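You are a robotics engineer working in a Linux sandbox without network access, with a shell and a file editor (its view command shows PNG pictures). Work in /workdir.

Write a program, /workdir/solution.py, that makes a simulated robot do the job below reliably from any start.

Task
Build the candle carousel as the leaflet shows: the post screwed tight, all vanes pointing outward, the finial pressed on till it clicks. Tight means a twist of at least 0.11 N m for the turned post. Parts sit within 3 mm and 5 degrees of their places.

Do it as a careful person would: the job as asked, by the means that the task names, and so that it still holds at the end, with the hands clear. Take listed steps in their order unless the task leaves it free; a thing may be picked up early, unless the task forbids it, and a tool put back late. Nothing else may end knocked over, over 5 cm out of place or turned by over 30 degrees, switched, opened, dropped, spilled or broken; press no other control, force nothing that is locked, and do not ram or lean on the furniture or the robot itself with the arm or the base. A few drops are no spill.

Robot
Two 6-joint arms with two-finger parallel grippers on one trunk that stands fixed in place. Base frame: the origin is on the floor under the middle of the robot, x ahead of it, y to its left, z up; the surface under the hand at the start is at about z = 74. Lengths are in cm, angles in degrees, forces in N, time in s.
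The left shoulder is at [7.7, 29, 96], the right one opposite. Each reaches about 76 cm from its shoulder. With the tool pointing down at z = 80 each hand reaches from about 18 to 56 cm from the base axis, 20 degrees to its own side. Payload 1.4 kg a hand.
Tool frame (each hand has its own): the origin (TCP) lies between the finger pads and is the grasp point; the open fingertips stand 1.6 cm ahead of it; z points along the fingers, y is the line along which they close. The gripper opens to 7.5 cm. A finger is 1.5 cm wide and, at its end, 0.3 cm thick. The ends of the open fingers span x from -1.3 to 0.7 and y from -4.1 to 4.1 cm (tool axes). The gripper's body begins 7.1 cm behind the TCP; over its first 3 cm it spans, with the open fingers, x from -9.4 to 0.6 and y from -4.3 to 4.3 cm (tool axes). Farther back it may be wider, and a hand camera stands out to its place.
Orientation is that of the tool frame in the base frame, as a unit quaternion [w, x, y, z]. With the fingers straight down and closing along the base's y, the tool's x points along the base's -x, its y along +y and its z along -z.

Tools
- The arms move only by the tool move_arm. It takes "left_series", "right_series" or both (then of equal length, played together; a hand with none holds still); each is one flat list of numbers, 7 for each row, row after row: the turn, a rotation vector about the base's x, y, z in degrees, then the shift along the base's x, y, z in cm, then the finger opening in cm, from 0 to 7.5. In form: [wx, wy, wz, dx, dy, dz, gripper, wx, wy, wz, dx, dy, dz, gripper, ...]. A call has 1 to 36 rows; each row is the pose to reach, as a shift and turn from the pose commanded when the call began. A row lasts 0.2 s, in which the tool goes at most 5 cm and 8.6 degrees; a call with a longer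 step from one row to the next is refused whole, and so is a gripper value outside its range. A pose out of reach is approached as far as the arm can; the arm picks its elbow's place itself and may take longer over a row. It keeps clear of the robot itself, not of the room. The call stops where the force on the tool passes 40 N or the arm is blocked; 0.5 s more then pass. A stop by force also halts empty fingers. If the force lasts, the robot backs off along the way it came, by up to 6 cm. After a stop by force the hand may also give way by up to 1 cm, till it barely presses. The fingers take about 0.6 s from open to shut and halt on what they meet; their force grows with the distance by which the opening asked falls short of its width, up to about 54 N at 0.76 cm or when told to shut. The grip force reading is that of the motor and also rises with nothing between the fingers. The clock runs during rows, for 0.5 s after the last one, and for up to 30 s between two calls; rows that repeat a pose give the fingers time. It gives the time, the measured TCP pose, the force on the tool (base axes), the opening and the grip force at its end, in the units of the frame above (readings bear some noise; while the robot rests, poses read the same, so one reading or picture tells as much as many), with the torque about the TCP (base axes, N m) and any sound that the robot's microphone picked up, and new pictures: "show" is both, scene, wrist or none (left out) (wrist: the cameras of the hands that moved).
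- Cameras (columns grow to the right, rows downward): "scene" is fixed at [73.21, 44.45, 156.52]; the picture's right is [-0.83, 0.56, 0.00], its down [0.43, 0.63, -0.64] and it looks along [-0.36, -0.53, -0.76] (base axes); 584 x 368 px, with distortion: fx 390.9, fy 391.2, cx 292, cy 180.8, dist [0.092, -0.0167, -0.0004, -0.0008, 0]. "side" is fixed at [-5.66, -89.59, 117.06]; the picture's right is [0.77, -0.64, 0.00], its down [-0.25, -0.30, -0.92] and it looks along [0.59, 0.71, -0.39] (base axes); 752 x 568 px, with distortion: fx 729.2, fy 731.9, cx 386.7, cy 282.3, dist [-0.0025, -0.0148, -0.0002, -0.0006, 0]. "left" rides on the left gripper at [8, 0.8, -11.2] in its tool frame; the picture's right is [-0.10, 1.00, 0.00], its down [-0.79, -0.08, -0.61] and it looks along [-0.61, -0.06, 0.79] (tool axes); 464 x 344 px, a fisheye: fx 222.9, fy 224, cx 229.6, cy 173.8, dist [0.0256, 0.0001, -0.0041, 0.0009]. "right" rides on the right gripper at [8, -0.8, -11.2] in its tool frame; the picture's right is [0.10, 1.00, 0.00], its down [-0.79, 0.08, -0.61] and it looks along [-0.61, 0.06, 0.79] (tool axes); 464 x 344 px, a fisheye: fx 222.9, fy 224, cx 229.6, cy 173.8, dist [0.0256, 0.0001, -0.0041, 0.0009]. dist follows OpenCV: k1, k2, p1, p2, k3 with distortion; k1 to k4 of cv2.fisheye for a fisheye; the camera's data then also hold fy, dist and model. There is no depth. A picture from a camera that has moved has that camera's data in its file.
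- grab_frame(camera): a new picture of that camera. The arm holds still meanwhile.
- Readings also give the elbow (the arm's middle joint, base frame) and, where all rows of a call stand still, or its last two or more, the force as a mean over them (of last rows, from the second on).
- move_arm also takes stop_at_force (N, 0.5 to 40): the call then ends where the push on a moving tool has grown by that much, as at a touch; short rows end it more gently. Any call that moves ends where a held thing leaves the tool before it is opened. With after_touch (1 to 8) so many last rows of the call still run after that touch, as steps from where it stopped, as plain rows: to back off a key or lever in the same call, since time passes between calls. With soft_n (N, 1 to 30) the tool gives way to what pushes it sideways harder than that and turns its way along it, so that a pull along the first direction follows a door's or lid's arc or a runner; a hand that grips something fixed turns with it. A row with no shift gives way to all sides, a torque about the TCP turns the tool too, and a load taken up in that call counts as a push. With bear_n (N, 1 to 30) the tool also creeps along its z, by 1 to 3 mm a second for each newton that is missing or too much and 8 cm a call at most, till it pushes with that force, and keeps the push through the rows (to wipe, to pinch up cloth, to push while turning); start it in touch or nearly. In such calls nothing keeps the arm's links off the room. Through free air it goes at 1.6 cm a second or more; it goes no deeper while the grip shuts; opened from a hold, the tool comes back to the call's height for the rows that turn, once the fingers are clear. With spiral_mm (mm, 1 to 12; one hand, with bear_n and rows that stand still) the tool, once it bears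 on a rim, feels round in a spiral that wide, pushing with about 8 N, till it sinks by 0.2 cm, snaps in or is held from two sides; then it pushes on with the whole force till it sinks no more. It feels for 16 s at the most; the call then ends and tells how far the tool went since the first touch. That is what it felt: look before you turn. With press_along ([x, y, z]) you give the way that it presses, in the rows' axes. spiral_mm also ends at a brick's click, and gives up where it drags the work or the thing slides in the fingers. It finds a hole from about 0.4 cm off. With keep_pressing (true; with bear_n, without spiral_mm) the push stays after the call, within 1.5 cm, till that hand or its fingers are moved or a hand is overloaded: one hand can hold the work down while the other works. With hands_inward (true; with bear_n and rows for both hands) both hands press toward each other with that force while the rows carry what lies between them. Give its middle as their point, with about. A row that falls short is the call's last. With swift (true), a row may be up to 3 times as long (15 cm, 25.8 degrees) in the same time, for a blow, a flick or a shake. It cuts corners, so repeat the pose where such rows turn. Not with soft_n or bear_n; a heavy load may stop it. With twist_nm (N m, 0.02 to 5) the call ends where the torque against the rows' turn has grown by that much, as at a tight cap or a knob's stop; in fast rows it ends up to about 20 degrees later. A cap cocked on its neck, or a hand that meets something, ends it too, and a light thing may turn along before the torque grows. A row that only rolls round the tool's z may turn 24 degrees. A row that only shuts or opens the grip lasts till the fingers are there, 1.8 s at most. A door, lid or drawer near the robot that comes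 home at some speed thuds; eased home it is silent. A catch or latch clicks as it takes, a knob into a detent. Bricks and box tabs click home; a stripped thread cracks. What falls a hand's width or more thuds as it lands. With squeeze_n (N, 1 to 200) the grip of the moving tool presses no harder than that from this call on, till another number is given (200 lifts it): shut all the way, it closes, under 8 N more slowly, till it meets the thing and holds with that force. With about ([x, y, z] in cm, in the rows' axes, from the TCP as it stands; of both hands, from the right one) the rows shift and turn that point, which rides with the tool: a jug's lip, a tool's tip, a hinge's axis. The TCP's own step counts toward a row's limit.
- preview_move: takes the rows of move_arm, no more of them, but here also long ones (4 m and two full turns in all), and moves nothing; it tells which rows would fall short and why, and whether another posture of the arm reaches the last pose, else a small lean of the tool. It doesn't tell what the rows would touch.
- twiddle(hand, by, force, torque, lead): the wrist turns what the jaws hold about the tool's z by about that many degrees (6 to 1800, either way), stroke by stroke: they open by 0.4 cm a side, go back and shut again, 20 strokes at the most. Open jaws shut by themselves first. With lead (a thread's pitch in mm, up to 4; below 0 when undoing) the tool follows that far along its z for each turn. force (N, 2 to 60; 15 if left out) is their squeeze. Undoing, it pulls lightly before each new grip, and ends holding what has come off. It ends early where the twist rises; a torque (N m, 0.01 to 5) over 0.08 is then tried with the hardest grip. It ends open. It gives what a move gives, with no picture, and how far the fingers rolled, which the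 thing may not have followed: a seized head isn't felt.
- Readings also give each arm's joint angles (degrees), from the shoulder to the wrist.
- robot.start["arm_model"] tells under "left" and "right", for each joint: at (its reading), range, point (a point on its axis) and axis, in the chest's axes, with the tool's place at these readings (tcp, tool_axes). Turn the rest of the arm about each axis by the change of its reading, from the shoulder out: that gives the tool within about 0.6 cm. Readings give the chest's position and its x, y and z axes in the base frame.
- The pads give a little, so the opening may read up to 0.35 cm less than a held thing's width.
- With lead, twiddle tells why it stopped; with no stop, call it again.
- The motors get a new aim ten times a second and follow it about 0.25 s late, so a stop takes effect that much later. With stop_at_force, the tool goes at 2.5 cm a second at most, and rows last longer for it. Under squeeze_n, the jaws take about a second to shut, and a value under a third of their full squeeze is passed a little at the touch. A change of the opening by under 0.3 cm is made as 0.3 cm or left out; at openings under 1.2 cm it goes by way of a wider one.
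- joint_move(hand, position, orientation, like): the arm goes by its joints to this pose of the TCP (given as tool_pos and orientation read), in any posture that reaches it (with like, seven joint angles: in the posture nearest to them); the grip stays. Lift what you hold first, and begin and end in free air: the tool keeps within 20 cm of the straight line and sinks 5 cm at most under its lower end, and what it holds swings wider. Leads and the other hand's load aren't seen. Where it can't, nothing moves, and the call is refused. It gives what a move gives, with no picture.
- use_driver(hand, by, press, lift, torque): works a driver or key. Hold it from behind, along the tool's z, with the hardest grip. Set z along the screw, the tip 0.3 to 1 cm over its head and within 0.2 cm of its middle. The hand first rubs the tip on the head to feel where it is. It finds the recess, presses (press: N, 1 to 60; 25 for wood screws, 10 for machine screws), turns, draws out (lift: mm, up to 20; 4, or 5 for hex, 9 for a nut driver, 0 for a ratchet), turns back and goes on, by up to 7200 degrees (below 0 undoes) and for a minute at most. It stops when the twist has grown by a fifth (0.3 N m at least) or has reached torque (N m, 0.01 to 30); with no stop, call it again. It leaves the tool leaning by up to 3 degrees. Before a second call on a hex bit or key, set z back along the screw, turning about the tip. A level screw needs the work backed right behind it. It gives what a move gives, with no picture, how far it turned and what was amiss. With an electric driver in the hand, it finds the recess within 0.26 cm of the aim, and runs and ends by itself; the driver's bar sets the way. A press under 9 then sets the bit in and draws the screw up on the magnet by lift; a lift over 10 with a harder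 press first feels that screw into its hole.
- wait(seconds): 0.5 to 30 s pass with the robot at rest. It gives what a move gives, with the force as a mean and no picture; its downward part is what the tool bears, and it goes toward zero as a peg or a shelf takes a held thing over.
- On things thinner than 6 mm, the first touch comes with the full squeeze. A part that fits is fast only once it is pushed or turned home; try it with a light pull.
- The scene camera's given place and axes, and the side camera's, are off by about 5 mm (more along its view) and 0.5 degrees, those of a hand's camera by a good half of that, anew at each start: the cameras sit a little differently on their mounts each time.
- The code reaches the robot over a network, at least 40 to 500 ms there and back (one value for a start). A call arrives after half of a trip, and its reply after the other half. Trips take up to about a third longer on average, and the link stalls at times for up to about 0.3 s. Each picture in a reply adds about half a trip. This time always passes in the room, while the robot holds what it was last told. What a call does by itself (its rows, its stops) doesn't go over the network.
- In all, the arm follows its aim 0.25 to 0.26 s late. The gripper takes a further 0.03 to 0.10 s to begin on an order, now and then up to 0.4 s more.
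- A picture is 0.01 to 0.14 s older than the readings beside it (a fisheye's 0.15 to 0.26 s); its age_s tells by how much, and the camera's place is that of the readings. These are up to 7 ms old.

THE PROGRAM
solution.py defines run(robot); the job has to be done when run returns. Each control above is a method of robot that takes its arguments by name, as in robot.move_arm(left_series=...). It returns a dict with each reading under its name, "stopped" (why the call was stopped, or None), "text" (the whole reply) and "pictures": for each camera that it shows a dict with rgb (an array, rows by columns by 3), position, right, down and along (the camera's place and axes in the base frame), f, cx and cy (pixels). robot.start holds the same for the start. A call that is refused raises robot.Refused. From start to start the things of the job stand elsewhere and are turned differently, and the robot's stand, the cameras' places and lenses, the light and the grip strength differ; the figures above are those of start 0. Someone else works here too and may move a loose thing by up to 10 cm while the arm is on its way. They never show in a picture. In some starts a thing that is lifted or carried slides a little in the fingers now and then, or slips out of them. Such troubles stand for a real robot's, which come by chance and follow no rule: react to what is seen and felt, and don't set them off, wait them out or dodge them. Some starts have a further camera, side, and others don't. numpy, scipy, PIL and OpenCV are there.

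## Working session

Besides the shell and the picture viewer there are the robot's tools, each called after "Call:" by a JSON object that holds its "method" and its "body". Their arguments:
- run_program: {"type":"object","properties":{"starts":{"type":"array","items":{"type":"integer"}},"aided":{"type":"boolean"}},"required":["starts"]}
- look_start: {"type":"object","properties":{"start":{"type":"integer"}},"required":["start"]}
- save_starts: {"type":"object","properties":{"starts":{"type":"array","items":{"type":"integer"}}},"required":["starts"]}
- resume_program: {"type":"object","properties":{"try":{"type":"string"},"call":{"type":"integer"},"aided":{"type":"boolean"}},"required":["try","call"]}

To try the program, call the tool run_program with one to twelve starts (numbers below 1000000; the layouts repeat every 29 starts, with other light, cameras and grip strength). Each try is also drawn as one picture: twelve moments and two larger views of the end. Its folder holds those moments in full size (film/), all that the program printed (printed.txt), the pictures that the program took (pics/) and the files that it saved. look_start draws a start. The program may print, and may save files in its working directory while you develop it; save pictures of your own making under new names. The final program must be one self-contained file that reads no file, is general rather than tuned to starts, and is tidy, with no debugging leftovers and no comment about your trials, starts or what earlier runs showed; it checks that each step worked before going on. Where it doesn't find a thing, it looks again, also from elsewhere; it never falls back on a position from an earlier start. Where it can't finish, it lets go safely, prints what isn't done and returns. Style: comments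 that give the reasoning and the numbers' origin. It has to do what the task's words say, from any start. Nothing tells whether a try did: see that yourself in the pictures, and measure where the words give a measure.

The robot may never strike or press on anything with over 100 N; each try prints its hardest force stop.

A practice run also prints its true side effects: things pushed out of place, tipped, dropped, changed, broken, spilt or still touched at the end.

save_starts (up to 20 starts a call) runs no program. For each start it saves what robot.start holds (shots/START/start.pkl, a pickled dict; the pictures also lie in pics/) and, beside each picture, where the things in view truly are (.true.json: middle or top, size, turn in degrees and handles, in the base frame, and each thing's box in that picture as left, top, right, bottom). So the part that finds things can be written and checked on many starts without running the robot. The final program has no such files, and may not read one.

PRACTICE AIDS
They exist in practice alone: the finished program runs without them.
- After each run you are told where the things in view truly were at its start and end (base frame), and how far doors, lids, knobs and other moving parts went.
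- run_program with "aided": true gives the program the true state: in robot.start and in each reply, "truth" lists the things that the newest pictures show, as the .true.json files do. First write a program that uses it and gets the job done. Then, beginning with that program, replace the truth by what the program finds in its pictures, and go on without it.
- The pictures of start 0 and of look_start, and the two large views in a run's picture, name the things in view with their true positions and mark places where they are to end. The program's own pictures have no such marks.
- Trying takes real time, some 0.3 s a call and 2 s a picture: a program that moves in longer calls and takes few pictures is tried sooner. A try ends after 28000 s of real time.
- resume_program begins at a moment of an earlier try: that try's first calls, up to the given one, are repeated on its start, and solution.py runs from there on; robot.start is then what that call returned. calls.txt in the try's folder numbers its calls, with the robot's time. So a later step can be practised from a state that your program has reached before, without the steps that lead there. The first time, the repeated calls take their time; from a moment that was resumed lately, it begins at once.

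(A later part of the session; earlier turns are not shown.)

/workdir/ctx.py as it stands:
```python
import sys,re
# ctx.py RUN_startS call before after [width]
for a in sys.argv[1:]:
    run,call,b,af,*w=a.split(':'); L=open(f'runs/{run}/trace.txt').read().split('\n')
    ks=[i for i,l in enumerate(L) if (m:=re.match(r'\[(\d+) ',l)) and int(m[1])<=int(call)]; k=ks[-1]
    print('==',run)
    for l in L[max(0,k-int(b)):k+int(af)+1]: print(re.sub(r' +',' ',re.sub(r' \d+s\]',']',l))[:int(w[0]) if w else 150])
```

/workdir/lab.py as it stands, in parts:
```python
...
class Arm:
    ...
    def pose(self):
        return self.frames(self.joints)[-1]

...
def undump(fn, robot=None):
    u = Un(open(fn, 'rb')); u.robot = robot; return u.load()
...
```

Call:
{"method": "run_program", "body": {"starts": [16,18,19,21,22,24,25,26,27,28,12,52], "aided": true}}

```text
start 16: the program ran to its end; ended at 3342 s after 1427 calls; force stops 0; side effects: car vane on the floor; picture: runs/038_start16/film.png
truly, at the start (base frame, cm): round carousel base middle [54.0, -5.7, 75.5], turned -90.0 degrees; brass candle socket middle [64.5, 13.7, 75.6], turned -5.0 degrees; small red taper middle [50.4, 33.8, 78.0], turned -90.0 degrees; brass candle socket middle [33.2, 29.4, 75.6], turned -10.0 degrees; small red taper middle [50.4, 26.6, 78.0], turned -90.0 degrees; brass candle socket middle [65.5, 39.7, 75.6], turned -31.0 degrees; small red taper middle [50.4, 19.4, 78.0], turned -90.0 degrees; brass candle socket middle [34.8, 9.8, 75.6], turned 138.0 degrees; small red taper middle [50.4, 12.2, 78.0], turned -90.0 degrees; vane hub middle [60.3, -21.4, 76.4], turned 89.0 degrees; wooden vane middle [61.5, -31.0, 75.3], turned -8.0 degrees; wooden vane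 middle [34.9, -3.9, 75.3], turned 88.0 degrees; wooden vane middle [34.4, -17.1, 75.3], turned 52.0 degrees; wooden vane middle [51.0, -43.9, 75.3], turned -163.0 degrees; wooden vane middle [63.5, -42.5, 75.3], turned -70.0 degrees; wooden vane middle [49.5, -54.6, 75.3], turned 43.0 degrees
truly, at the end (base frame, cm): round carousel base middle [39.5, -6.3, 75.5], turned -98.0 degrees; brass candle socket middle [35.2, -0.6, 76.3], turned -10.0 degrees; small red taper middle [45.2, -2.0, 79.5], turned -115.0 degrees; brass candle socket middle [45.2, -2.0, 76.3], turned -7.0 degrees; small red taper middle [33.8, -10.6, 79.6], turned 112.0 degrees; brass candle socket middle [33.8, -10.6, 76.3], turned -31.0 degrees; small red taper middle [43.9, -12.1, 79.6], turned -53.0 degrees; brass candle socket middle [43.8, -12.1, 76.3], turned 168.0 degrees; small red taper middle [35.2, -0.6, 79.6], turned -70.0 degrees; vane hub middle [39.5, -6.3, 92.4], turned 18.0 degrees; wooden vane middle [41.0, 0.5, 92.1], turned 78.0 degrees; wooden vane middle [34.0, -34.4, 1.2], turned 110.0 degrees; wooden vane middle [32.9, -8.4, 92.1], turned -162.0 degrees; wooden vane middle [34.4, -1.6, 92.1], turned 138.0 degrees; wooden vane middle [46.1, -4.2, 92.1], turned 18.0 degrees; wooden vane middle [38.0, -13.1, 92.1], turned -102.0 degrees
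Setback: the right arm was stopped: stopped in row 4 (right hand): the held thing left the tool; the commanded pose is now the measured one
Setback: the vane is not where it was
Setback: not found: vane
Setback: not found: vane
Setback: no way was found to take the vane
Setback: no way was found to take the vane
Setback: no way was found to take the vane
Setback: no way was found to take the vane
Setback: no way was found to take the vane
Setback: no way was found to take the vane
Setback: no way was found to take the vane
END no way was found to take the vane calls 1426 cpu 617

start 18: the program ran to its end; ended at 2381 s after 1098 calls; force stops 0; side effects: none; picture: runs/038_start18/film.png
truly, at the start (base frame, cm): round carousel base middle [56.7, -16.6, 75.5], turned -93.0 degrees; brass candle socket middle [32.6, 32.7, 75.6], turned -41.0 degrees; small red taper middle [50.4, 23.8, 78.0], turned -90.0 degrees; brass candle socket middle [42.6, 32.1, 75.6], turned -78.0 degrees; small red taper middle [50.4, 16.6, 78.0], turned -90.0 degrees; brass candle socket middle [38.3, -5.8, 75.6], turned -27.0 degrees; small red taper middle [50.4, 9.4, 78.0], turned -90.0 degrees; brass candle socket middle [62.7, 7.6, 75.6], turned -113.0 degrees; small red taper middle [50.4, 2.2, 78.0], turned -90.0 degrees; vane hub middle [35.1, -20.4, 76.4], turned 156.0 degrees; wooden vane middle [49.8, -57.6, 75.3], turned -68.0 degrees; wooden vane middle [47.5, -69.4, 75.3], turned -58.0 degrees; wooden vane middle [37.3, -44.7, 75.8], turned -38.0 degrees; wooden vane middle [57.4, -53.3, 75.3], turned 120.0 degrees; wooden vane middle [61.2, -40.3, 75.3], turned -146.0 degrees; wooden vane middle [48.0, -44.8, 75.3], turned 51.0 degrees
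truly, at the end (base frame, cm): round carousel base middle [40.6, -11.5, 75.5], turned -49.0 degrees; brass candle socket middle [33.4, -10.9, 76.3], turned 147.0 degrees; small red taper middle [41.1, -4.2, 79.6], turned -124.0 degrees; brass candle socket middle [47.7, -12.0, 76.3], turned -143.0 degrees; small red taper middle [33.4, -10.9, 79.6], turned -78.0 degrees; brass candle socket middle [40.1, -18.6, 76.3], turned -40.0 degrees; small red taper middle [40.1, -18.6, 79.6], turned -35.0 degrees; brass candle socket middle [41.1, -4.3, 76.3], turned -148.0 degrees; small red taper middle [47.7, -11.9, 79.6], turned -95.0 degrees; vane hub middle [40.6, -11.4, 92.4], turned -20.0 degrees; wooden vane middle [45.9, -6.9, 92.1], turned 40.0 degrees; wooden vane middle [34.0, -9.1, 92.1], turned 160.0 degrees; wooden vane middle [35.3, -16.0, 92.1], turned -140.0 degrees; wooden vane middle [41.8, -18.3, 92.1], turned -80.0 degrees; wooden vane middle [47.1, -13.8, 92.1], turned -20.0 degrees; wooden vane middle [39.3, -4.6, 92.1], turned 100.0 degrees
Setback: the right arm can't reach that far
Setback: the right arm has no free way
END None calls 1097 cpu 157

start 19: the program ran to its end; ended at 1823 s after 995 calls; force stops 0; side effects: none; picture: runs/038_start19/film.png
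truly, at the start (base frame, cm): round carousel base middle [44.5, -3.5, 75.5], turned 94.0 degrees; brass candle socket middle [38.6, 44.8, 75.6], turned 31.0 degrees; small red taper middle [40.4, 33.8, 78.0], turned -90.0 degrees; brass candle socket middle [51.4, 23.5, 75.6], turned 136.0 degrees; small red taper middle [40.4, 26.6, 78.0], turned -90.0 degrees; brass candle socket middle [25.2, 25.5, 75.6], turned 18.0 degrees; small red taper middle [40.4, 19.4, 78.0], turned -90.0 degrees; brass candle socket middle [26.7, 9.0, 75.6], turned -15.0 degrees; small red taper middle [40.4, 12.2, 78.0], turned -90.0 degrees; vane hub middle [50.9, -35.6, 76.4], turned -93.0 degrees; wooden vane middle [40.3, -17.5, 75.3], turned -22.0 degrees; wooden vane middle [26.1, -15.5, 75.3], turned 157.0 degrees; wooden vane middle [26.2, -2.4, 75.3], turned 20.0 degrees; wooden vane middle [27.1, -25.9, 75.3], turned -103.0 degrees; wooden vane middle [53.2, -22.5, 75.3], turned -13.0 degrees; wooden vane middle [34.3, -54.0, 75.3], turned 145.0 degrees
truly, at the end (base frame, cm): round carousel base middle [33.5, -2.4, 75.5], turned 101.0 degrees; brass candle socket middle [39.5, -6.4, 76.3], turned -40.0 degrees; small red taper middle [29.6, -8.4, 79.6], turned 43.0 degrees; brass candle socket middle [29.6, -8.4, 76.3], turned -13.0 degrees; small red taper middle [39.6, -6.4, 79.6], turned -124.0 degrees; brass candle socket middle [27.6, 1.6, 76.3], turned 32.0 degrees; small red taper middle [37.6, 3.5, 79.6], turned -141.0 degrees; brass candle socket middle [37.6, 3.6, 76.3], turned -51.0 degrees; small red taper middle [27.6, 1.6, 79.6], turned -95.0 degrees; vane hub middle [33.5, -2.4, 92.4], turned 178.0 degrees; wooden vane middle [30.1, 3.7, 92.1],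 turned 118.0 degrees; wooden vane middle [29.8, -8.4, 92.1], turned -122.0 degrees; wooden vane middle [26.5, -2.2, 92.1], turned 178.0 degrees; wooden vane middle [27.1, -25.9, 75.3], turned -103.0 degrees; wooden vane middle [40.4, -2.6, 92.1], turned -2.0 degrees; wooden vane middle [37.1, 3.5, 92.1], turned 58.0 degrees
Setback: no way was found to take the vane
Setback: the right arm can't reach that far
Setback: no way was found to take the vane
Setback: no way was found to take the vane
Setback: no way was found to take the vane
Setback: no way was found to take the vane
Setback: no way was found to take the vane
Setback: no way was found to take the vane
END no way was found to take the vane calls 994 cpu 189

start 21: the program ran to its end; ended at 1900 s after 1031 calls; force stops 0; side effects: none; picture: runs/038_start21/film.png
truly, at the start (base frame, cm): round carousel base middle [48.4, -11.0, 75.5], turned -90.0 degrees; brass candle socket middle [42.2, 35.4, 75.6], turned -52.0 degrees; small red taper middle [45.4, 28.8, 78.0], turned -90.0 degrees; brass candle socket middle [30.7, 0.2, 75.6], turned 148.0 degrees; small red taper middle [45.4, 21.6, 78.0], turned -90.0 degrees; brass candle socket middle [62.9, -3.6, 75.6], turned 59.0 degrees; small red taper middle [45.4, 14.4, 78.0], turned -90.0 degrees; brass candle socket middle [31.3, -18.6, 75.6], turned 177.0 degrees; small red taper middle [45.4, 7.2, 78.0], turned -90.0 degrees; vane hub middle [51.8, -30.3, 76.4], turned -33.0 degrees; wooden vane middle [54.9, -55.5, 75.3], turned -5.0 degrees; wooden vane middle [31.2, -11.4, 75.3], turned 167.0 degrees; wooden vane middle [40.3, -53.7, 75.3], turned 93.0 degrees; wooden vane middle [45.1, -70.3, 75.3], turned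 -156.0 degrees; wooden vane middle [28.5, -26.1, 75.3], turned 42.0 degrees; wooden vane middle [53.0, -42.3, 75.3], turned -52.0 degrees
truly, at the end (base frame, cm): round carousel base middle [35.7, -6.1, 75.5], turned -78.0 degrees; brass candle socket middle [39.6, -0.1, 76.3], turned -121.0 degrees; small red taper middle [31.8, -12.0, 79.6], turned 43.0 degrees; brass candle socket middle [29.6, -2.2, 76.3], turned -96.0 degrees; small red taper middle [29.7, -2.2, 79.6], turned 56.0 degrees; brass candle socket middle [41.6, -10.0, 76.3], turned 126.0 degrees; small red taper middle [41.7, -10.1, 79.6], turned -33.0 degrees; brass candle socket middle [31.7, -12.1, 76.3], turned 159.0 degrees; small red taper middle [39.6, 0.0, 79.6], turned -138.0 degrees; vane hub middle [35.6, -6.1, 92.4], turned 112.0 degrees; wooden vane middle [33.1, 0.4, 92.1], turned 112.0 degrees; wooden vane middle [28.7, -5.0, 92.1], turned 172.0 degrees; wooden vane middle [39.9, -0.6, 92.1], turned 52.0 degrees; wooden vane middle [42.5, -7.0, 92.1], turned -8.0 degrees; wooden vane middle [31.3, -11.5, 92.1], turned -128.0 degrees; wooden vane middle [38.2, -12.5, 92.1], turned -68.0 degrees
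Setback: the left camera found no place to watch from
Setback: the right arm can't reach that far
END None calls 1030 cpu 172

start 22: the program ran to its end; ended at 1867 s after 1057 calls; force stops 0; side effects: none; picture: runs/038_start22/film.png
truly, at the start (base frame, cm): round carousel base middle [47.9, -13.8, 75.5], turned -97.0 degrees; brass candle socket middle [62.1, 16.2, 75.6], turned -46.0 degrees; small red taper middle [45.4, 23.8, 78.0], turned -90.0 degrees; brass candle socket middle [57.7, 4.9, 75.6], turned -3.0 degrees; small red taper middle [45.4, 16.6, 78.0], turned -90.0 degrees; brass candle socket middle [64.3, -8.7, 75.6], turned -137.0 degrees; small red taper middle [45.4, 9.4, 78.0], turned -90.0 degrees; brass candle socket middle [30.1, 10.5, 75.6], turned -2.0 degrees; small red taper middle [45.4, 2.2, 78.0], turned -90.0 degrees; vane hub middle [59.9, -34.4, 76.4], turned 0.0 degrees; wooden vane middle [30.3, -52.7, 75.3], turned -103.0 degrees; wooden vane middle [30.5, -30.4, 75.3], turned -46.0 degrees; wooden vane middle [29.8, -9.9, 75.3], turned 32.0 degrees; wooden vane middle [59.5, -55.5, 75.3], turned 5.0 degrees; wooden vane middle [41.7, -55.5, 75.3], turned -92.0 degrees; wooden vane middle [59.2, -48.4, 75.3], turned -4.0 degrees
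truly, at the end (base frame, cm): round carousel base middle [37.4, -10.0, 75.5], turned -94.0 degrees; brass candle socket middle [32.7, -4.6, 76.3], turned -65.0 degrees; small red taper middle [42.9, -5.3, 79.6], turned -97.0 degrees; brass candle socket middle [42.9, -5.3, 76.3], turned -45.0 degrees; small red taper middle [32.7, -4.6, 79.6], turned -84.0 degrees; brass candle socket middle [32.0, -14.7, 76.3], turned -83.0 degrees; small red taper middle [42.1, -15.4, 79.6], turned -35.0 degrees; brass candle socket middle [42.1, -15.5, 76.3], turned 18.0 degrees; small red taper middle [32.0, -14.7, 79.6], turned -94.0 degrees; vane hub middle [37.4, -10.0, 92.4], turned 162.0 degrees; wooden vane middle [35.9, -3.2, 92.1], turned 102.0 degrees; wooden vane middle [32.3, -14.7, 92.1], turned -138.0 degrees; wooden vane middle [30.8, -7.9, 92.1], turned 162.0 degrees; wooden vane middle [38.9, -16.8, 92.1], turned -78.0 degrees; wooden vane middle [44.0, -12.1, 92.1], turned -18.0 degrees; wooden vane middle [42.5, -5.3, 92.1], turned 42.0 degrees
Setback: the socket is not where it was
Setback: the finial can't be brought to its place as it is held
END None calls 1056 cpu 163

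start 24: the program ran to its end; ended at 2012 s after 1004 calls; force stops 0; side effects: none; picture: runs/038_start24/film.png
truly, at the start (base frame, cm): round carousel base middle [58.6, -9.5, 75.5], turned -178.0 degrees; brass candle socket middle [34.1, 11.8, 75.6], turned 83.0 degrees; small red taper middle [50.4, 28.8, 78.0], turned -90.0 degrees; brass candle socket middle [33.9, 18.8, 75.6], turned 112.0 degrees; small red taper middle [50.4, 21.6, 78.0], turned -90.0 degrees; brass candle socket middle [61.8, 34.0, 75.6], turned 86.0 degrees; small red taper middle [50.4, 14.4, 78.0], turned -90.0 degrees; brass candle socket middle [57.6, 27.6, 75.6], turned 66.0 degrees; small red taper middle [50.4, 7.2, 78.0], turned -90.0 degrees; vane hub middle [64.8, -28.4, 76.4], turned 171.0 degrees; wooden vane middle [35.6, -33.9, 75.3], turned -127.0 degrees; wooden vane middle [36.5, -13.6, 75.3], turned 66.0 degrees; wooden vane middle [53.6, -31.3, 75.3], turned -139.0 degrees; wooden vane middle [36.5, -48.9, 75.3], turned -88.0 degrees; wooden vane middle [65.0, -50.1, 75.3], turned -42.0 degrees; wooden vane middle [51.5, -46.4, 75.3], turned 102.0 degrees
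truly, at the end (base frame, cm): round carousel base middle [39.9, -8.6, 75.5], turned -146.0 degrees; brass candle socket middle [41.2, -1.5, 76.3], turned 73.0 degrees; small red taper middle [32.8, -7.2, 79.6], turned 35.0 degrees; brass candle socket middle [32.8, -7.2, 76.3], turned -77.0 degrees; small red taper middle [46.9, -9.9, 79.6], turned -131.0 degrees; brass candle socket middle [46.9, -9.9, 76.3], turned 7.0 degrees; small red taper middle [41.3, -1.5, 79.6], turned -119.0 degrees; brass candle socket middle [38.5, -15.6, 76.3], turned 142.0 degrees; small red taper middle [38.5, -15.6, 79.6], turned -85.0 degrees; vane hub middle [39.9, -8.6, 92.4], turned 11.0 degrees; wooden vane middle [33.1, -9.9, 92.1], turned -169.0 degrees; wooden vane middle [46.8, -7.3, 92.1], turned 11.0 degrees; wooden vane middle [37.6, -15.1, 92.1], turned -109.0 degrees; wooden vane middle [35.4, -3.3, 92.1], turned 131.0 degrees; wooden vane middle [44.5, -13.8, 92.1], turned -49.0 degrees; wooden vane middle [42.3, -2.0, 92.1], turned 71.0 degrees
Setback: the right arm has no free way
Setback: the finial is not where it was
Setback: the finial can't be brought to its place as it is held
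Setback: the finial can't be brought to its place as it is held
Setback: the finial can't be brought to its place as it is held
Setback: the finial can't be brought to its place as it is held
Setback: the finial can't be brought to its place as it is held
Setback: the finial can't be brought to its place as it is held
Setback: the finial can't be brought to its place as it is held
END the finial can't be brought to its place as it is held calls 1003 cpu 211

start 25: the program ran to its end; ended at 2102 s after 1022 calls; force stops 0; side effects: none; picture: runs/038_start25/film.png
truly, at the start (base frame, cm): round carousel base middle [38.0, -5.3, 75.5], turned -118.0 degrees; brass candle socket middle [48.5, 40.1, 75.6], turned 12.0 degrees; small red taper middle [40.4, 33.8, 78.0], turned -90.0 degrees; brass candle socket middle [57.2, 24.6, 75.6], turned 93.0 degrees; small red taper middle [40.4, 26.6, 78.0], turned -90.0 degrees; brass candle socket middle [63.8, 16.1, 75.6], turned 2.0 degrees; small red taper middle [40.4, 19.4, 78.0], turned -90.0 degrees; brass candle socket middle [48.7, 15.3, 75.6], turned 179.0 degrees; small red taper middle [40.4, 12.2, 78.0], turned -90.0 degrees; vane hub middle [56.4, -27.3, 76.4], turned -20.0 degrees; wooden vane middle [35.2, -21.5, 76.4], turned 0.0 degrees; wooden vane middle [35.2, -26.7, 76.4], turned 0.0 degrees; wooden vane middle [26.0, -26.1, 75.3], turned -120.0 degrees; wooden vane middle [52.5, -50.8, 75.3], turned -137.0 degrees; wooden vane middle [25.1, -37.8, 75.3], turned -119.0 degrees; wooden vane middle [45.5, -28.0, 75.3], turned -105.0 degrees
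truly, at the end (base frame, cm): round carousel base middle [34.9, -4.3, 75.5], turned -130.0 degrees; brass candle socket middle [35.5, -11.4, 76.3], turned 114.0 degrees; small red taper middle [34.3, 2.9, 79.6], turned -114.0 degrees; brass candle socket middle [42.1, -3.6, 76.3], turned 66.0 degrees; small red taper middle [42.1, -3.5, 79.6], turned -99.0 degrees; brass candle socket middle [27.7, -4.9, 76.3], turned -42.0 degrees; small red taper middle [27.7, -5.0, 79.6], turned 81.0 degrees; brass candle socket middle [34.2, 2.9, 76.3], turned 160.0 degrees; small red taper middle [35.6, -11.4, 79.6], turned -25.0 degrees; vane hub middle [34.9, -4.3, 92.4], turned 121.0 degrees; wooden vane middle [38.2, 1.8, 92.1], turned 61.0 degrees; wooden vane middle [31.3, 1.7, 92.1], turned 121.0 degrees; wooden vane middle [41.8, -4.1, 92.1], turned 1.0 degrees; wooden vane middle [38.4, -10.2, 92.1], turned -59.0 degrees; wooden vane middle [31.5, -10.3, 92.1], turned -119.0 degrees; wooden vane middle [27.9, -4.4, 92.1], turned -179.0 degrees
Setback: the right arm was stopped: stopped in row 7 (right hand): the held thing left the tool; the commanded pose is now the measured one
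Setback: the left arm has no free way
Setback: the left arm has no free way
Setback: the left arm has no free way
Setback: the left arm has no free way
Setback: the vane is not where it was
END None calls 1021 cpu 256

start 26: the program ran to its end; ended at 2146 s after 1157 calls; force stops 0; side effects: none; picture: runs/038_start26/film.png
truly, at the start (base frame, cm): round carousel base middle [53.9, 1.4, 75.5], turned 100.0 degrees; brass candle socket middle [58.6, 46.1, 75.6], turned 78.0 degrees; small red taper middle [50.4, 38.8, 78.0], turned -90.0 degrees; brass candle socket middle [57.7, 24.4, 75.6], turned -131.0 degrees; small red taper middle [50.4, 31.6, 78.0], turned -90.0 degrees; brass candle socket middle [34.2, 37.6, 75.6], turned -10.0 degrees; small red taper middle [50.4, 24.4, 78.0], turned -90.0 degrees; brass candle socket middle [65.5, 36.9, 75.6], turned -39.0 degrees; small red taper middle [50.4, 17.2, 78.0], turned -90.0 degrees; vane hub middle [51.2, -21.2, 76.4], turned -51.0 degrees; wooden vane middle [63.0, -29.0, 75.3], turned 57.0 degrees; wooden vane middle [34.4, 2.4, 75.3], turned 86.0 degrees; wooden vane middle [45.5, -47.9, 74.8], turned -30.0 degrees; wooden vane middle [35.0, -11.1, 75.3], turned 155.0 degrees; wooden vane middle [61.3, -18.2, 75.3], turned 79.0 degrees; wooden vane middle [53.8, -40.7, 75.3], turned 164.0 degrees
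truly, at the end (base frame, cm): round carousel base middle [38.0, 3.2, 75.5], turned 120.0 degrees; brass candle socket middle [31.1, 5.1, 76.3], turned 25.0 degrees; small red taper middle [31.1, 5.1, 79.6], turned 45.0 degrees; brass candle socket middle [39.9, 10.1, 76.3], turned 164.0 degrees; small red taper middle [39.9, 10.2, 79.6], turned -150.0 degrees; brass candle socket middle [44.9, 1.3, 76.3], turned -24.0 degrees; small red taper middle [44.9, 1.3, 79.6], turned -134.0 degrees; brass candle socket middle [36.1, -3.7, 76.3], turned 31.0 degrees; small red taper middle [36.1, -3.7, 79.6], turned 47.0 degrees; vane hub middle [38.0, 3.3, 92.4], turned 112.0 degrees; wooden vane middle [31.1, 4.2, 92.1], turned 172.0 degrees; wooden vane middle [35.4, 9.7, 92.1], turned 112.0 degrees; wooden vane middle [40.6, -3.2, 92.1], turned -68.0 degrees; wooden vane middle [33.7, -2.2, 92.1], turned -128.0 degrees; wooden vane middle [42.3, 8.7, 92.1], turned 52.0 degrees; wooden vane middle [44.9, 2.3, 92.1], turned -8.0 degrees
Setback: the hub is not where it was
END None calls 1156 cpu 148

start 27: the program ran to its end; ended at 2837 s after 1296 calls; force stops 0; side effects: none; picture: runs/038_start27/film.png
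truly, at the start (base frame, cm): round carousel base middle [39.6, 1.0, 75.5], turned 18.0 degrees; brass candle socket middle [46.5, 52.5, 75.6], turned 119.0 degrees; small red taper middle [50.4, 38.8, 78.0], turned -90.0 degrees; brass candle socket middle [34.0, 18.7, 75.6], turned 76.0 degrees; small red taper middle [50.4, 31.6, 78.0], turned -90.0 degrees; brass candle socket middle [35.9, 39.1, 75.6], turned -31.0 degrees; small red taper middle [50.4, 24.4, 78.0], turned -90.0 degrees; brass candle socket middle [67.3, 26.8, 75.6], turned 0.0 degrees; small red taper middle [50.4, 17.2, 78.0], turned -90.0 degrees; vane hub middle [62.7, -15.4, 76.4], turned 95.0 degrees; wooden vane middle [52.8, -24.2, 75.3], turned -125.0 degrees; wooden vane middle [61.7, -27.3, 75.3], turned -92.0 degrees; wooden vane middle [34.8, -41.3, 75.3], turned -148.0 degrees; wooden vane middle [60.0, -44.3, 75.3], turned -94.0 degrees; wooden vane middle [32.8, -28.4, 75.3], turned 84.0 degrees; wooden vane middle [45.2, -42.5, 76.4], turned 0.0 degrees
truly, at the end (base frame, cm): round carousel base middle [36.9, -4.0, 75.5], turned 3.0 degrees; brass candle socket middle [31.6, 0.8, 76.3], turned 97.0 degrees; small red taper middle [31.6, 0.8, 79.6], turned -138.0 degrees; brass candle socket middle [41.7, 1.4, 76.3], turned 78.0 degrees; small red taper middle [32.1, -9.3, 79.6], turned 107.0 degrees; brass candle socket middle [32.1, -9.3, 76.3], turned 129.0 degrees; small red taper middle [42.2, -8.8, 79.6], turned -163.0 degrees; brass candle socket middle [42.2, -8.8, 76.3], turned 34.0 degrees; small red taper middle [41.7, 1.4, 79.6], turned -146.0 degrees; vane hub middle [36.9, -3.9, 92.4], turned -68.0 degrees; wooden vane middle [39.5, -10.4, 92.1], turned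 -68.0 degrees; wooden vane middle [43.8, -4.9, 92.1], turned -8.0 degrees; wooden vane middle [41.2, 1.5, 92.1], turned 52.0 degrees; wooden vane middle [32.6, -9.4, 92.1], turned -128.0 degrees; wooden vane middle [34.3, 2.5, 92.1], turned 112.0 degrees; wooden vane middle [30.0, -2.9, 92.1], turned 172.0 degrees
Setback: the post can't be brought to its place as it is held
Setback: the left arm was stopped: stopped in row 7 (left hand): the held thing left the tool; the commanded pose is now the measured one
Setback: the socket is not where it was
Setback: the socket is not where it was
Setback: the socket is not where it was
Setback: the socket is not where it was
END None calls 1295 cpu 338

start 28: the program ran to its end; ended at 1192 s after 505 calls; force stops 0; side effects: none; picture: runs/038_start28/film.png
truly, at the start (base frame, cm): round carousel base middle [51.8, 7.6, 75.5], turned 106.0 degrees; brass candle socket middle [29.2, 16.0, 75.6], turned 3.0 degrees; small red taper middle [45.4, 43.8, 78.0], turned -90.0 degrees; brass candle socket middle [50.9, 55.7, 75.6], turned 30.0 degrees; small red taper middle [45.4, 36.6, 78.0], turned -90.0 degrees; brass candle socket middle [35.4, 49.4, 75.6], turned 127.0 degrees; small red taper middle [45.4, 29.4, 78.0], turned -90.0 degrees; brass candle socket middle [68.3, 19.1, 75.6], turned 85.0 degrees; small red taper middle [45.4, 22.2, 78.0], turned -90.0 degrees; vane hub middle [48.1, -14.0, 76.4], turned 154.0 degrees; wooden vane middle [34.6, 10.3, 75.3], turned 73.0 degrees; wooden vane middle [31.1, -35.9, 75.3], turned 82.0 degrees; wooden vane middle [50.2, -41.5, 75.3], turned -119.0 degrees; wooden vane middle [31.0, -24.8, 75.3], turned -108.0 degrees; wooden vane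 middle [35.0, -2.3, 75.3], turned 84.0 degrees; wooden vane middle [28.8, -6.7, 75.3], turned 82.0 degrees
truly, at the end (base frame, cm): round carousel base middle [35.2, 3.4, 75.5], turned 67.0 degrees; brass candle socket middle [32.5, 10.1, 76.3], turned 17.0 degrees; small red taper middle [45.4, 43.8, 78.0], turned -90.0 degrees; brass candle socket middle [37.9, -3.3, 76.3], turned 135.0 degrees; small red taper middle [45.4, 36.6, 78.0], turned -90.0 degrees; brass candle socket middle [41.8, 6.1, 76.3], turned 102.0 degrees; small red taper middle [45.4, 29.4, 78.0], turned -90.0 degrees; brass candle socket middle [45.4, 54.6, 75.6], turned 69.0 degrees; small red taper middle [45.4, 22.2, 78.0], turned -90.0 degrees; vane hub middle [48.1, -14.0, 76.4], turned 154.0 degrees; wooden vane middle [42.4, -48.1, 75.3], turned 138.0 degrees; wooden vane middle [31.1, -35.9, 75.3], turned 82.0 degrees; wooden vane middle [50.2, -41.5, 75.3], turned -119.0 degrees; wooden vane middle [31.0, -24.8, 75.3], turned -108.0 degrees; wooden vane middle [31.6, -48.0, 75.3], turned 122.0 degrees; wooden vane middle [46.5, -33.1, 75.3], turned -1.0 degrees
Setback: the post is not where it was
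Setback: the post is not where it was
Setback: the post can't be brought to its place as it is held
Setback: the right arm can't reach that far
Setback: the socket is not where it was
Setback: the left arm can't reach that far
Setback: the socket is not where it was
Setback: the socket is not where it was
Setback: the socket is not where it was
Setback: the socket is not where it was
Setback: the socket is not where it was
Setback: the socket is not where it was
END the socket is not where it was calls 504 cpu 116

start 12: the program ran to its end; ended at 2149 s after 1032 calls; force stops 0; side effects: none; picture: runs/038_start12/film.png
truly, at the start (base frame, cm): round carousel base middle [59.1, -0.5, 75.5], turned -90.0 degrees; brass candle socket middle [63.9, 30.8, 75.6], turned -136.0 degrees; small red taper middle [55.4, 33.8, 78.0], turned -90.0 degrees; brass candle socket middle [63.0, 18.2, 75.6], turned 41.0 degrees; small red taper middle [55.4, 26.6, 78.0], turned -90.0 degrees; brass candle socket middle [38.6, 18.9, 75.6], turned -18.0 degrees; small red taper middle [55.4, 19.4, 78.0], turned -90.0 degrees; brass candle socket middle [49.8, 33.7, 75.8], turned 65.0 degrees; small red taper middle [55.4, 12.2, 78.0], turned -90.0 degrees; vane hub middle [62.9, -23.8, 76.4], turned -77.0 degrees; wooden vane middle [43.9, -14.0, 75.3], turned 12.0 degrees; wooden vane middle [41.0, -41.0, 75.3], turned -119.0 degrees; wooden vane middle [43.0, -27.4, 75.0], turned -98.0 degrees; wooden vane middle [49.3, -40.1, 75.2], turned 88.0 degrees; wooden vane middle [66.7, -43.6, 75.3], turned -17.0 degrees; wooden vane middle [47.7, -52.7, 75.3], turned 129.0 degrees
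truly, at the end (base frame, cm): round carousel base middle [41.8, -9.1, 75.5], turned -146.0 degrees; brass candle socket middle [49.0, -10.5, 76.3], turned -146.0 degrees; small red taper middle [43.1, -2.1, 79.6], turned -124.0 degrees; brass candle socket middle [34.8, -7.8, 76.3], turned 28.0 degrees; small red taper middle [34.8, -7.8, 79.6], turned 34.0 degrees; brass candle socket middle [40.5, -16.2, 76.3], turned -14.0 degrees; small red taper middle [40.5, -16.2, 79.6], turned -41.0 degrees; brass candle socket middle [43.2, -2.1, 76.3], turned -24.0 degrees; small red taper middle [49.0, -10.5, 79.6], turned -25.0 degrees; vane hub middle [41.8, -9.1, 92.4], turned -144.0 degrees; wooden vane middle [41.0, -2.2, 92.1], turned 96.0 degrees; wooden vane middle [48.2, -11.9, 92.1], turned -24.0 degrees; wooden vane middle [42.6, -16.0, 92.1], turned -84.0 degrees; wooden vane middle [49.3, -40.1, 75.2], turned 88.0 degrees; wooden vane middle [36.2, -13.2, 92.1], turned -144.0 degrees; wooden vane middle [35.5, -6.3, 92.1], turned 156.0 degrees
Setback: the socket is not where it was
Setback: the socket is not where it was
Setback: the hub is not where it was
Setback: the right arm has no free way
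Setback: the right arm has no free way
Setback: no way was found to take the vane
Setback: no way was found to take the vane
Setback: no way was found to take the vane
Setback: no way was found to take the vane
Setback: no way was found to take the vane
Setback: no way was found to take the vane
Setback: no way was found to take the vane
END no way was found to take the vane calls 1031 cpu 231

start 52: the program ran to its end; ended at 2058 s after 990 calls; force stops 0; side effects: none; picture: runs/038_start52/film.png
truly, at the start (base frame, cm): round carousel base middle [50.1, 5.1, 75.5], turned -20.0 degrees; brass candle socket middle [56.9, 38.9, 75.6], turned -23.0 degrees; small red taper middle [45.4, 43.8, 78.0], turned -90.0 degrees; brass candle socket middle [32.3, 23.5, 75.6], turned -60.0 degrees; small red taper middle [45.4, 36.6, 78.0], turned -90.0 degrees; brass candle socket middle [32.1, 13.8, 75.6], turned -40.0 degrees; small red taper middle [45.4, 29.4, 78.0], turned -90.0 degrees; brass candle socket middle [50.5, 29.4, 75.6], turned 155.0 degrees; small red taper middle [45.4, 22.2, 78.0], turned -90.0 degrees; vane hub middle [55.7, -20.0, 76.4], turned -95.0 degrees; wooden vane middle [40.2, -11.5, 76.4], turned 0.0 degrees; wooden vane middle [29.7, -42.4, 75.3], turned 78.0 degrees; wooden vane middle [29.8, -25.5, 75.3], turned -126.0 degrees; wooden vane middle [31.5, 5.3, 75.3], turned 68.0 degrees; wooden vane middle [31.8, -8.7, 75.3], turned -84.0 degrees; wooden vane middle [40.2, -41.8, 75.3], turned -126.0 degrees
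truly, at the end (base frame, cm): round carousel base middle [35.6, 2.7, 75.5], turned -54.0 degrees; brass candle socket middle [34.5, -4.4, 76.3], turned 79.0 degrees; small red taper middle [34.5, -4.4, 79.6], turned 35.0 degrees; brass candle socket middle [42.8, 1.5, 76.3], turned -27.0 degrees; small red taper middle [42.8, 1.5, 79.6], turned -129.0 degrees; brass candle socket middle [28.5, 3.9, 76.3], turned 132.0 degrees; small red taper middle [36.9, 9.8, 79.6], turned -129.0 degrees; brass candle socket middle [36.8, 9.8, 76.3], turned 152.0 degrees; small red taper middle [28.5, 3.9, 79.6], turned 79.0 degrees; vane hub middle [35.6, 2.7, 92.4], turned 170.0 degrees; wooden vane middle [31.2, -2.6, 92.1], turned -130.0 degrees; wooden vane middle [38.0, -3.8, 92.1], turned -70.0 degrees; wooden vane middle [28.8, 3.9, 92.1], turned 170.0 degrees; wooden vane middle [33.2, 9.2, 92.1], turned 110.0 degrees; wooden vane middle [40.1, 8.0, 92.1], turned 50.0 degrees; wooden vane middle [42.5, 1.5, 92.1], turned -10.0 degrees
END None calls 989 cpu 141
```

```bash
cd /workdir
grep -n "left the tool" runs/038_start*/trace.txt | grep STOP | cut -c1-50; python ctx.py 038_start16:$(grep "left the tool" runs/038_start16/trace.txt | head -1 | sed 's/\[\([0-9]*\).*/\1/'):9:22:150; grep -n "FAILURE" runs/038_start{24,28}/trace.txt | cut -c1-170
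```

```text
runs/038_start16/trace.txt:394:[727 1684s] STOP [ 
runs/038_start25/trace.txt:277:[521 1283s] STOP [ 
runs/038_start27/trace.txt:148:[314 920s] STOP [ -
== 038_start16
[713] off [ 0.06 -0.03 1. ] [ 0.91 -1.46 -0.65] grip [ 0.01 0.16 -0.02 0. 0. -0. ]
[713] dip vane False True
[715] sink 3 [ 0.26 -0.14 -0.08 0.06 0.03 -0.01] [-5.2, -3.6, 2.5] 
[720] look hub 0.8 [ 0.05 -0.02 -0.01] post 0.79 [ 0.01 -0. 0. ] base 0.8 [ 0. -0. -0.] vane 0.83 [-0.02 0.01 -0.08] vane 0.78 [ 0.04 -0.07 -0.07]
[720] left [-0.19 0.04 1.84 0.03 0.02 -0.03]
[720] STEP 720 cpu 117 fitted 12
[720] spin right 9 9 6
[723] look hub 0.82 [-0.08 -0.05 0.01] post 0.71 [ 0.05 -0.1 0.01] base 0.93 [-0.04 -0.08 -0. ] vane 0.69 [0.02 0.32 0.1 ] vane 0.86 [-0.07 -0.04 0.05
[726] closed 0.9 2.09 [ 0.25 1.03 -1.17 0.53 -0.01 0.12]
[727] STOP [ 26.14 23.5 83.23 63.47 56.78 -64.75] [ 42.53 18.53 89.13 55.31 119.79 62.97] stopped in row 4 (right hand): the held thing left the tool;
[728] renewed [ 42.53 18.53 89.13 55.31 119.79 62.97] [ 42.58 18.54 89.14 55.31 119.8 63.01]
[728] FAILURE Stopped('the right arm was stopped: stopped in row 4 (right hand): the held thing left the tool; the commanded pose is now the measured 
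[742] inspect [('base', (0.88)), ('hub', (0.79)), ('taper', (0.84)), ('taper', (0.82)), ('taper', (0.83)), ('taper', (0.82)), ('socket', (0.8)), ('soc
[742] STEP 742 cpu 126 fitted 12
[742] pick vane right 85 0 [ 51.3 -44.1 75.3] 39
[744] look vane 0.76 [-0.02 -0.06 -0.04]
[746] look vane 0.7 [-0.01 -0. 0. ]
[749] closed 0.6 0.13 [ 0.13 -0.35 0.17 -0.18 -0.09 0.06]
[751] look vane 0.89 [0.04 0.04 0. ]
[751] put vane [ 39.3 -53.8 74.7] 83
[753] look vane 0.65 [ 0.13 0.06 -0. ]
[755] down [-0.09 -0.13 0.35 -0.07 -0.05 -0.03]
[759] look vane 0.7 [-0.16 0.17 0. ]
[759] spin right 9 9 4
[762] look hub 0.85 [ 0.07 -0.12 -0.02] post 0.81 [ 0.06 -0.07 -0.02] base 0.91 [ 0.03 -0.06 -0. ] vane 0.71 [ 0. -0.06 0. ] vane 0.9 [ 0.02 -0.04 -0.
[767] closed 0.3 0.68 [ 0.27 0.66 -0.21 0.03 0.01 -0.06]
[771] look hub 0.84 [-0.03 0.14 -0.03] post 0.84 [-0.04 0.17 -0.02] base 0.84 [-0.01 0.1 -0. ] vane 0.85 [-0.05 0.24 -0.22] vane 0.84 [-0.08 0.23 -0.1
[771] pick vane right 60 0 [ 36.7 -50.9 75.2] 24
[774] look vane 0.9 [ 0.05 -0. 0.09]
[776] look vane 0.88 [0.03 0.01 0.02]
[782] closed 0.9 1.3 [ 0.18 0.62 0.62 0.13 -0.01 -0.04]
[784] look vane 0.88 [0.2 0.08 0.02]
runs/038_start24/trace.txt:319:[609 1569s] FAILURE Failed('the right arm has no free way') reach < put_down < move_aside < step < work
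runs/038_start24/trace.txt:496:[930 2301s] FAILURE Lost('the finial is not where it was') pick < fetch < fit < step < work
runs/038_start24/trace.txt:507:[963 2373s] FAILURE Failed("the finial can't be brought to its place as it is held") best_of < put_down < fetch < fit < step < work
runs/038_start24/trace.txt:510:[972 2393s] FAILURE Failed("the finial can't be brought to its place as it is held") best_of < fit < step < work
runs/038_start24/trace.txt:513:[983 2426s] FAILURE Failed("the finial can't be brought to its place as it is held") best_of < put_down < set_down < step < work
runs/038_start24/trace.txt:514:[986 2433s] FAILURE Failed("the finial can't be brought to its place as it is held") best_of < put_down < set_down < step < work
runs/038_start24/trace.txt:515:[989 2438s] FAILURE Failed("the finial can't be brought to its place as it is held") best_of < put_down < set_down < step < work
runs/038_start24/trace.txt:516:[992 2444s] FAILURE Failed("the finial can't be brought to its place as it is held") best_of < put_down < set_down < step < work
runs/038_start24/trace.txt:517:[995 2450s] FAILURE Failed("the finial can't be brought to its place as it is held") best_of < put_down < set_down < step < work
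runs/038_start28/trace.txt:48:[126 385s] FAILURE Lost('the post is not where it was') expect < pick < fetch < fit < step < work
runs/038_start28/trace.txt:56:[146 436s] FAILURE Lost('the post is not where it was') expect < pick < fetch < fit < step < work
runs/038_start28/trace.txt:66:[173 490s] FAILURE Failed("the post can't be brought to its place as it is held") best_of < put_down < fetch < fit < step < work
runs/038_start28/trace.txt:76:[187 531s] FAILURE Failed("the right arm can't reach that far") glide < pick < fetch < fit < step < work
runs/038_start28/trace.txt:192:[399 995s] FAILURE Lost('the socket is not where it was') expect < pick < fetch < fit < step < work
runs/038_start28/trace.txt:220:[456 1127s] FAILURE Failed("the left arm can't reach that far") glide < pick < fetch < fit < step < work
runs/038_start28/trace.txt:224:[463 1153s] FAILURE Lost('the socket is not where it was') expect < measure < enter < fit < step < work
runs/038_start28/trace.txt:230:[475 1197s] FAILURE Lost('the socket is not where it was') expect < put_down < set_down < step < work
runs/038_start28/trace.txt:234:[480 1210s] FAILURE Lost('the socket is not where it was') expect < put_down < set_down < step < work
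runs/038_start28/trace.txt:238:[485 1221s] FAILURE Lost('the socket is not where it was') expect < put_down < set_down < step < work
runs/038_start28/trace.txt:242:[490 1230s] FAILURE Lost('the socket is not where it was') expect < put_down < set_down < step < work
runs/038_start28/trace.txt:246:[495 1243s] FAILURE Lost('the socket is not where it was') expect < put_down < set_down < step < work
```

```bash
cd /workdir; grep -n "FAILURE\|found [1-9]" runs/038_start16/trace.txt | cut -c1-150 | head -8; n=$(grep "FAILURE Lost('the vane" runs/038_start16/trace.txt | head -1 | sed 's/\[\([0-9]*\).*/\1/'); python ctx.py 038_start16:$n:14:3:130 038_start24:930:12:14:130 038_start28:399:6:3:130 038_start28:456:8:10:130
```

```text
1:[47 224s] found 18 [('base', ([54.1, -5.9, 75.5]), 0), ('hub', ([ 60.4, -21.6,  76.4]), 0), ('taper', ([50.6, 12. , 78. ]), 0)] missing [] []
396:[728 1685s] FAILURE Stopped('the right arm was stopped: stopped in row 4 (right hand): the held thing left the tool; the commanded pose is now the
522:[954 2178s] FAILURE Lost('the vane is not where it was') expect < pick < fetch < fit < step < work
541:[1084 2569s] FAILURE Failed('not found: vane') recover < step < work
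581:[1311 3251s] FAILURE Failed('not found: vane') recover < step < work
598:[1424 3556s] found 1 [('vane', ([ 74.1, -71. ,  75.1]), 92)] missing [] []
600:[1424 3557s] FAILURE Blocked('no way was found to take the vane') choose < fetch < fit < step < work
602:[1424 3559s] FAILURE Blocked('no way was found to take the vane') choose < fetch < fit < step < work
== 038_start16
[934] look vane 0.73 [ 0.05 -0.04 0.08] hub 0.74 [0.01 0.01 0.02] post 0.75 [-0.09 -0. -0.02] base 0.92 [-0.01 0.03 0. ] vane 0.76
[934] off [0. 0.02 1.08] [ 1.34 2.13 -0.4 ] grip [-0.01 0.03 0.03 0. 0. 0. ]
[934] dip vane False True
[936] sink 3 [-0.32 -0.44 0.22 0.05 -0.05 -0.02] [-5.1, -5.8, 3.8] 
[941] look hub 0.71 [-0. -0.03 -0.04] post 0.78 [ 0.12 0.02 -0.03] base 0.86 [0.01 0. 0. ] vane 0.64 [-0.02 -0.1 -0.03] vane 0.8 [
[941] left [-2.07 -0.8 1.58 0.04 -0.01 0.03]
[941] STEP 941 cpu 145 fitted 15
[941] spin right 10 9 4
[944] look hub 0.78 [-0.03 -0. 0.06] post 0.79 [ 0.05 -0.05 0.05] base 0.95 [-0.01 -0.01 -0. ] vane 0.85 [-0.05 -0.05 0.03] vane 0
[947] closed 0.8 0.68 [ 0.1 -0.27 -0.22 -0.05 0.04 0.19]
[951] look hub 0.8 [-0.04 0.06 -0.02] post 0.76 [-0.16 0.18 -0.01] base 0.76 [-0.13 0.06 -0. ] vane 0.83 [0.01 0.06 0. ] vane 0.85
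[951] pick vane right 59 0 [ 33.9 -59.8 75.2] 33
[954] guessed vane 0.01 0 10
[954] look vane 0.17 [-2.76 0.7 -0.14]
[954] FAILURE Lost('the vane is not where it was') expect < pick < fetch < fit < step < work
[967] found 0 [] missing ['vane'] []
[967] found 0 [] missing ['vane'] [[30.0, -68.0, 75.0], [42.0, -46.0, 77.0], [43.0, -45.0, 76.0]]
[967] found 0 [] missing ['vane'] [[43.0, -45.0, 76.0]]
== 038_start24
[910] look vane 0.78 [-0.02 -0.01 0.06] hub 0.66 [-0.01 0. -0.02] post 0.73 [-0.05 0.05 0.04] base 0.97 [-0.02 0.02 -0. ] vane 0.7
[910] off [-0.01 -0.05 1.1 ] [ 0.13 0.3 -1.71] grip [-0.19 0.13 0.21 0.01 -0. 0. ]
[910] dip vane False True
[912] sink 3 [ 0.28 0.18 -0.02 0. 0.07 0. ] [0.8, 0.8, 8.4] 
[917] look hub 0.7 [ 0.11 -0.03 -0.03] post 0.72 [0.03 0.08 0.06] base 0.98 [ 0.03 -0.02 0. ] vane 0.73 [ 0.01 0.02 -0. ] vane 0.9
[917] left [ 0.2 -1.18 0.01 0.04 0.03 0.04]
[917] STEP 917 cpu 188 fitted 16
[917] pick finial right 11 -15 [ 63.4 -40.5 75.1] 79
[920] look finial 0.81 [ 0.04 -0.07 0.11]
[922] guessed finial 0.3 13 29
[922] look finial 0.7 [ 0.22 -0.67 0.24]
[928] closed 39.1 0.0 [ 7.63 -2.73 -7.1 -3.77 -4.83 -1.58]
[930] FAILURE Lost('the finial is not where it was') pick < fetch < fit < step < work
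[946] inspect [('base', (0.84)), ('hub', (0.74)), ('taper', (0.86)), ('taper', (0.81)), ('taper', (0.81)), ('taper', (0.81)), ('so
[946] seated? finial 0.22 [-5.05 -4.98 4.51 0.07 -0.06 -0.04]
[954] found 1 [('finial', ([ 64.1, -41.1, 74.9]), 110)] missing [] []
[954] STEP 954 cpu 201 fitted 16
[954] pick finial right 13 -15 [ 64.1 -41.1 75. ] 66
[956] look finial 0.82 [ 0.01 -0.13 0.04]
[958] look finial 0.85 [-0.03 -0.04 -0.01]
[961] closed 0.3 2.18 [ 0.41 -0.22 -0.23 -0.24 -0.27 0.1 ]
[963] guessed finial 0.25 10 25
[963] look finial 0.6 [0.25 0.24 0.06]
[963] FAILURE Failed("the finial can't be brought to its place as it is held") best_of < put_down < fetch < fit < step < work
[972] inspect [('base', (0.83)), ('hub', (0.74)), ('taper', (0.91)), ('taper', (0.77)), ('taper', (0.73)), ('taper', (0.76)), ('so
[972] STEP 972 cpu 205 fitted 16
[972] FAILURE Failed("the finial can't be brought to its place as it is held") best_of < fit < step < work
== 038_start28
[397] look base 0.82 [ 0.06 -0.08 0. ] socket 0.69 [ 0.11 -0.06 0.11]
[397] left [ 0.08 -0.45 0.03 0.05 0.04 0.1 ]
[397] STEP 397 cpu 90 fitted 3
[397] pick socket left 2 0 [52.5 55.1 75.6] 12
[399] guessed socket 0.01 0 3
[399] look socket 0.01 [0.07 0.05 0. ]
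[399] FAILURE Lost('the socket is not where it was') expect < pick < fetch < fit < step < work
[411] found 1 [('socket', ([55.9, 50.1, 75.6]), 0)] missing [] []
[411] STEP 411 cpu 93 fitted 3
[411] pick socket left 1 0 [55.9 50.1 75.6] 12
== 038_start28
[446] look base 0.83 [ 0. 0.03 -0. ] socket 0.58 [-0.08 -0.02 0.11]
[446] left [-0.07 0.25 0.01 -0.08 0.06 0.11]
[446] STEP 446 cpu 102 fitted 4
[446] pick socket left 8 0 [69.3 18.1 75.6] 43
[448] look socket 0.69 [-0.17 -0.31 -0. ]
[450] guessed socket 0.46 28 33
[450] look socket 0.55 [0.23 0.36 0. ]
[456] closed 5.9 1.46 [ 0.05 -0.77 0.04 -0.49 0.19 -0.28]
[456] FAILURE Failed("the left arm can't reach that far") glide < pick < fetch < fit < step < work
[461] watch [ -3.32 -18.06 10.38]
[463] guessed socket 0.14 61 67
[463] look socket 0.24 [-0.03 0.68 -0.66] base 0.87 [0.06 0.02 0. ]
[463] FAILURE Lost('the socket is not where it was') expect < measure < enter < fit < step < work
[472] inspect [('base', (0.9)), ('socket', (0.59)), ('socket', (0.73)), ('post', (0.79)), ('socket', (0.72))]
[472] STEP 472 cpu 110 fitted 4
[472] put socket [54.7 -5.5 74. ] 0
[475] guessed socket 0.06 4 8
[475] look socket 0.06 [0. 0.01 0.09]
[475] FAILURE Lost('the socket is not where it was') expect < put_down < set_down < step < work
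```

```bash
cd /workdir; grep -n "\] put\|\] pick vane" runs/038_start16/trace.txt | cut -d' ' -f1,3- | cut -c1-70 | tr -s ' ' | head -50; python - <<'E'
from lab import *
c=undump('runs/038_start16/f954.pkl'); print(c.bench.pose[:3,3], [(t.kind,np.round(t.middle,1),np.round(t.pose[:3,3],1)) for t in c.parts if not t.host])
E
```

```text
3:[47 pick vane right 13 0 [ 34.5 -17.4 75.3] 9
8:[57 put vane [ 39. -58.6 74.7] 83
13:[66 pick vane right 12 0 [35.1 -4.2 75.3] 15
18:[75 put vane [ 34.8 -63.6 74.7] 83
28:[94 put base [40.8 -6.5 74. ] 0
38:[114 put post [34.7 45.9 76.1] 95
47:[131 put post [ 50.3 -21. 74. ] 0
337:[625 pick vane right 12 0 [ 49.7 -54.9 75.3] 15
342:[635 put vane [ 53.8 -34.3 74.7] 83
346:[643 pick vane right 60 0 [ 50.4 -32.9 75.3] 24
364:[671 pick vane right 60 0 [ 36.9 -55.7 75.3] 24
399:[742 pick vane right 85 0 [ 51.3 -44.1 75.3] 39
404:[751 put vane [ 39.3 -53.8 74.7] 83
412:[771 pick vane right 60 0 [ 36.7 -50.9 75.2] 24
439:[818 pick vane right 60 0 [ 61.7 -31.3 75.3] 23
485:[886 pick vane right 34 0 [ 63.6 -42.7 75.2] 41
490:[898 put vane [ 49.6 -38.3 74.7] 83
494:[906 pick vane right 60 0 [ 53.3 -38.7 75.3] 23
519:[951 pick vane right 59 0 [ 33.9 -59.8 75.2] 33
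[30.76 -6.01 74.  ] [('base', array([39.5, -6.5, 75.5]), array([39.5, -6.5, 74. ])), ('vane', array([ 33.9, -59.8,  75.2]), array([ 34.9, -63.4,  74.7])), ('finial', array([ 35.6, -35.1,  75.1]), array([ 35.6, -33.2,  75.4]))]
```

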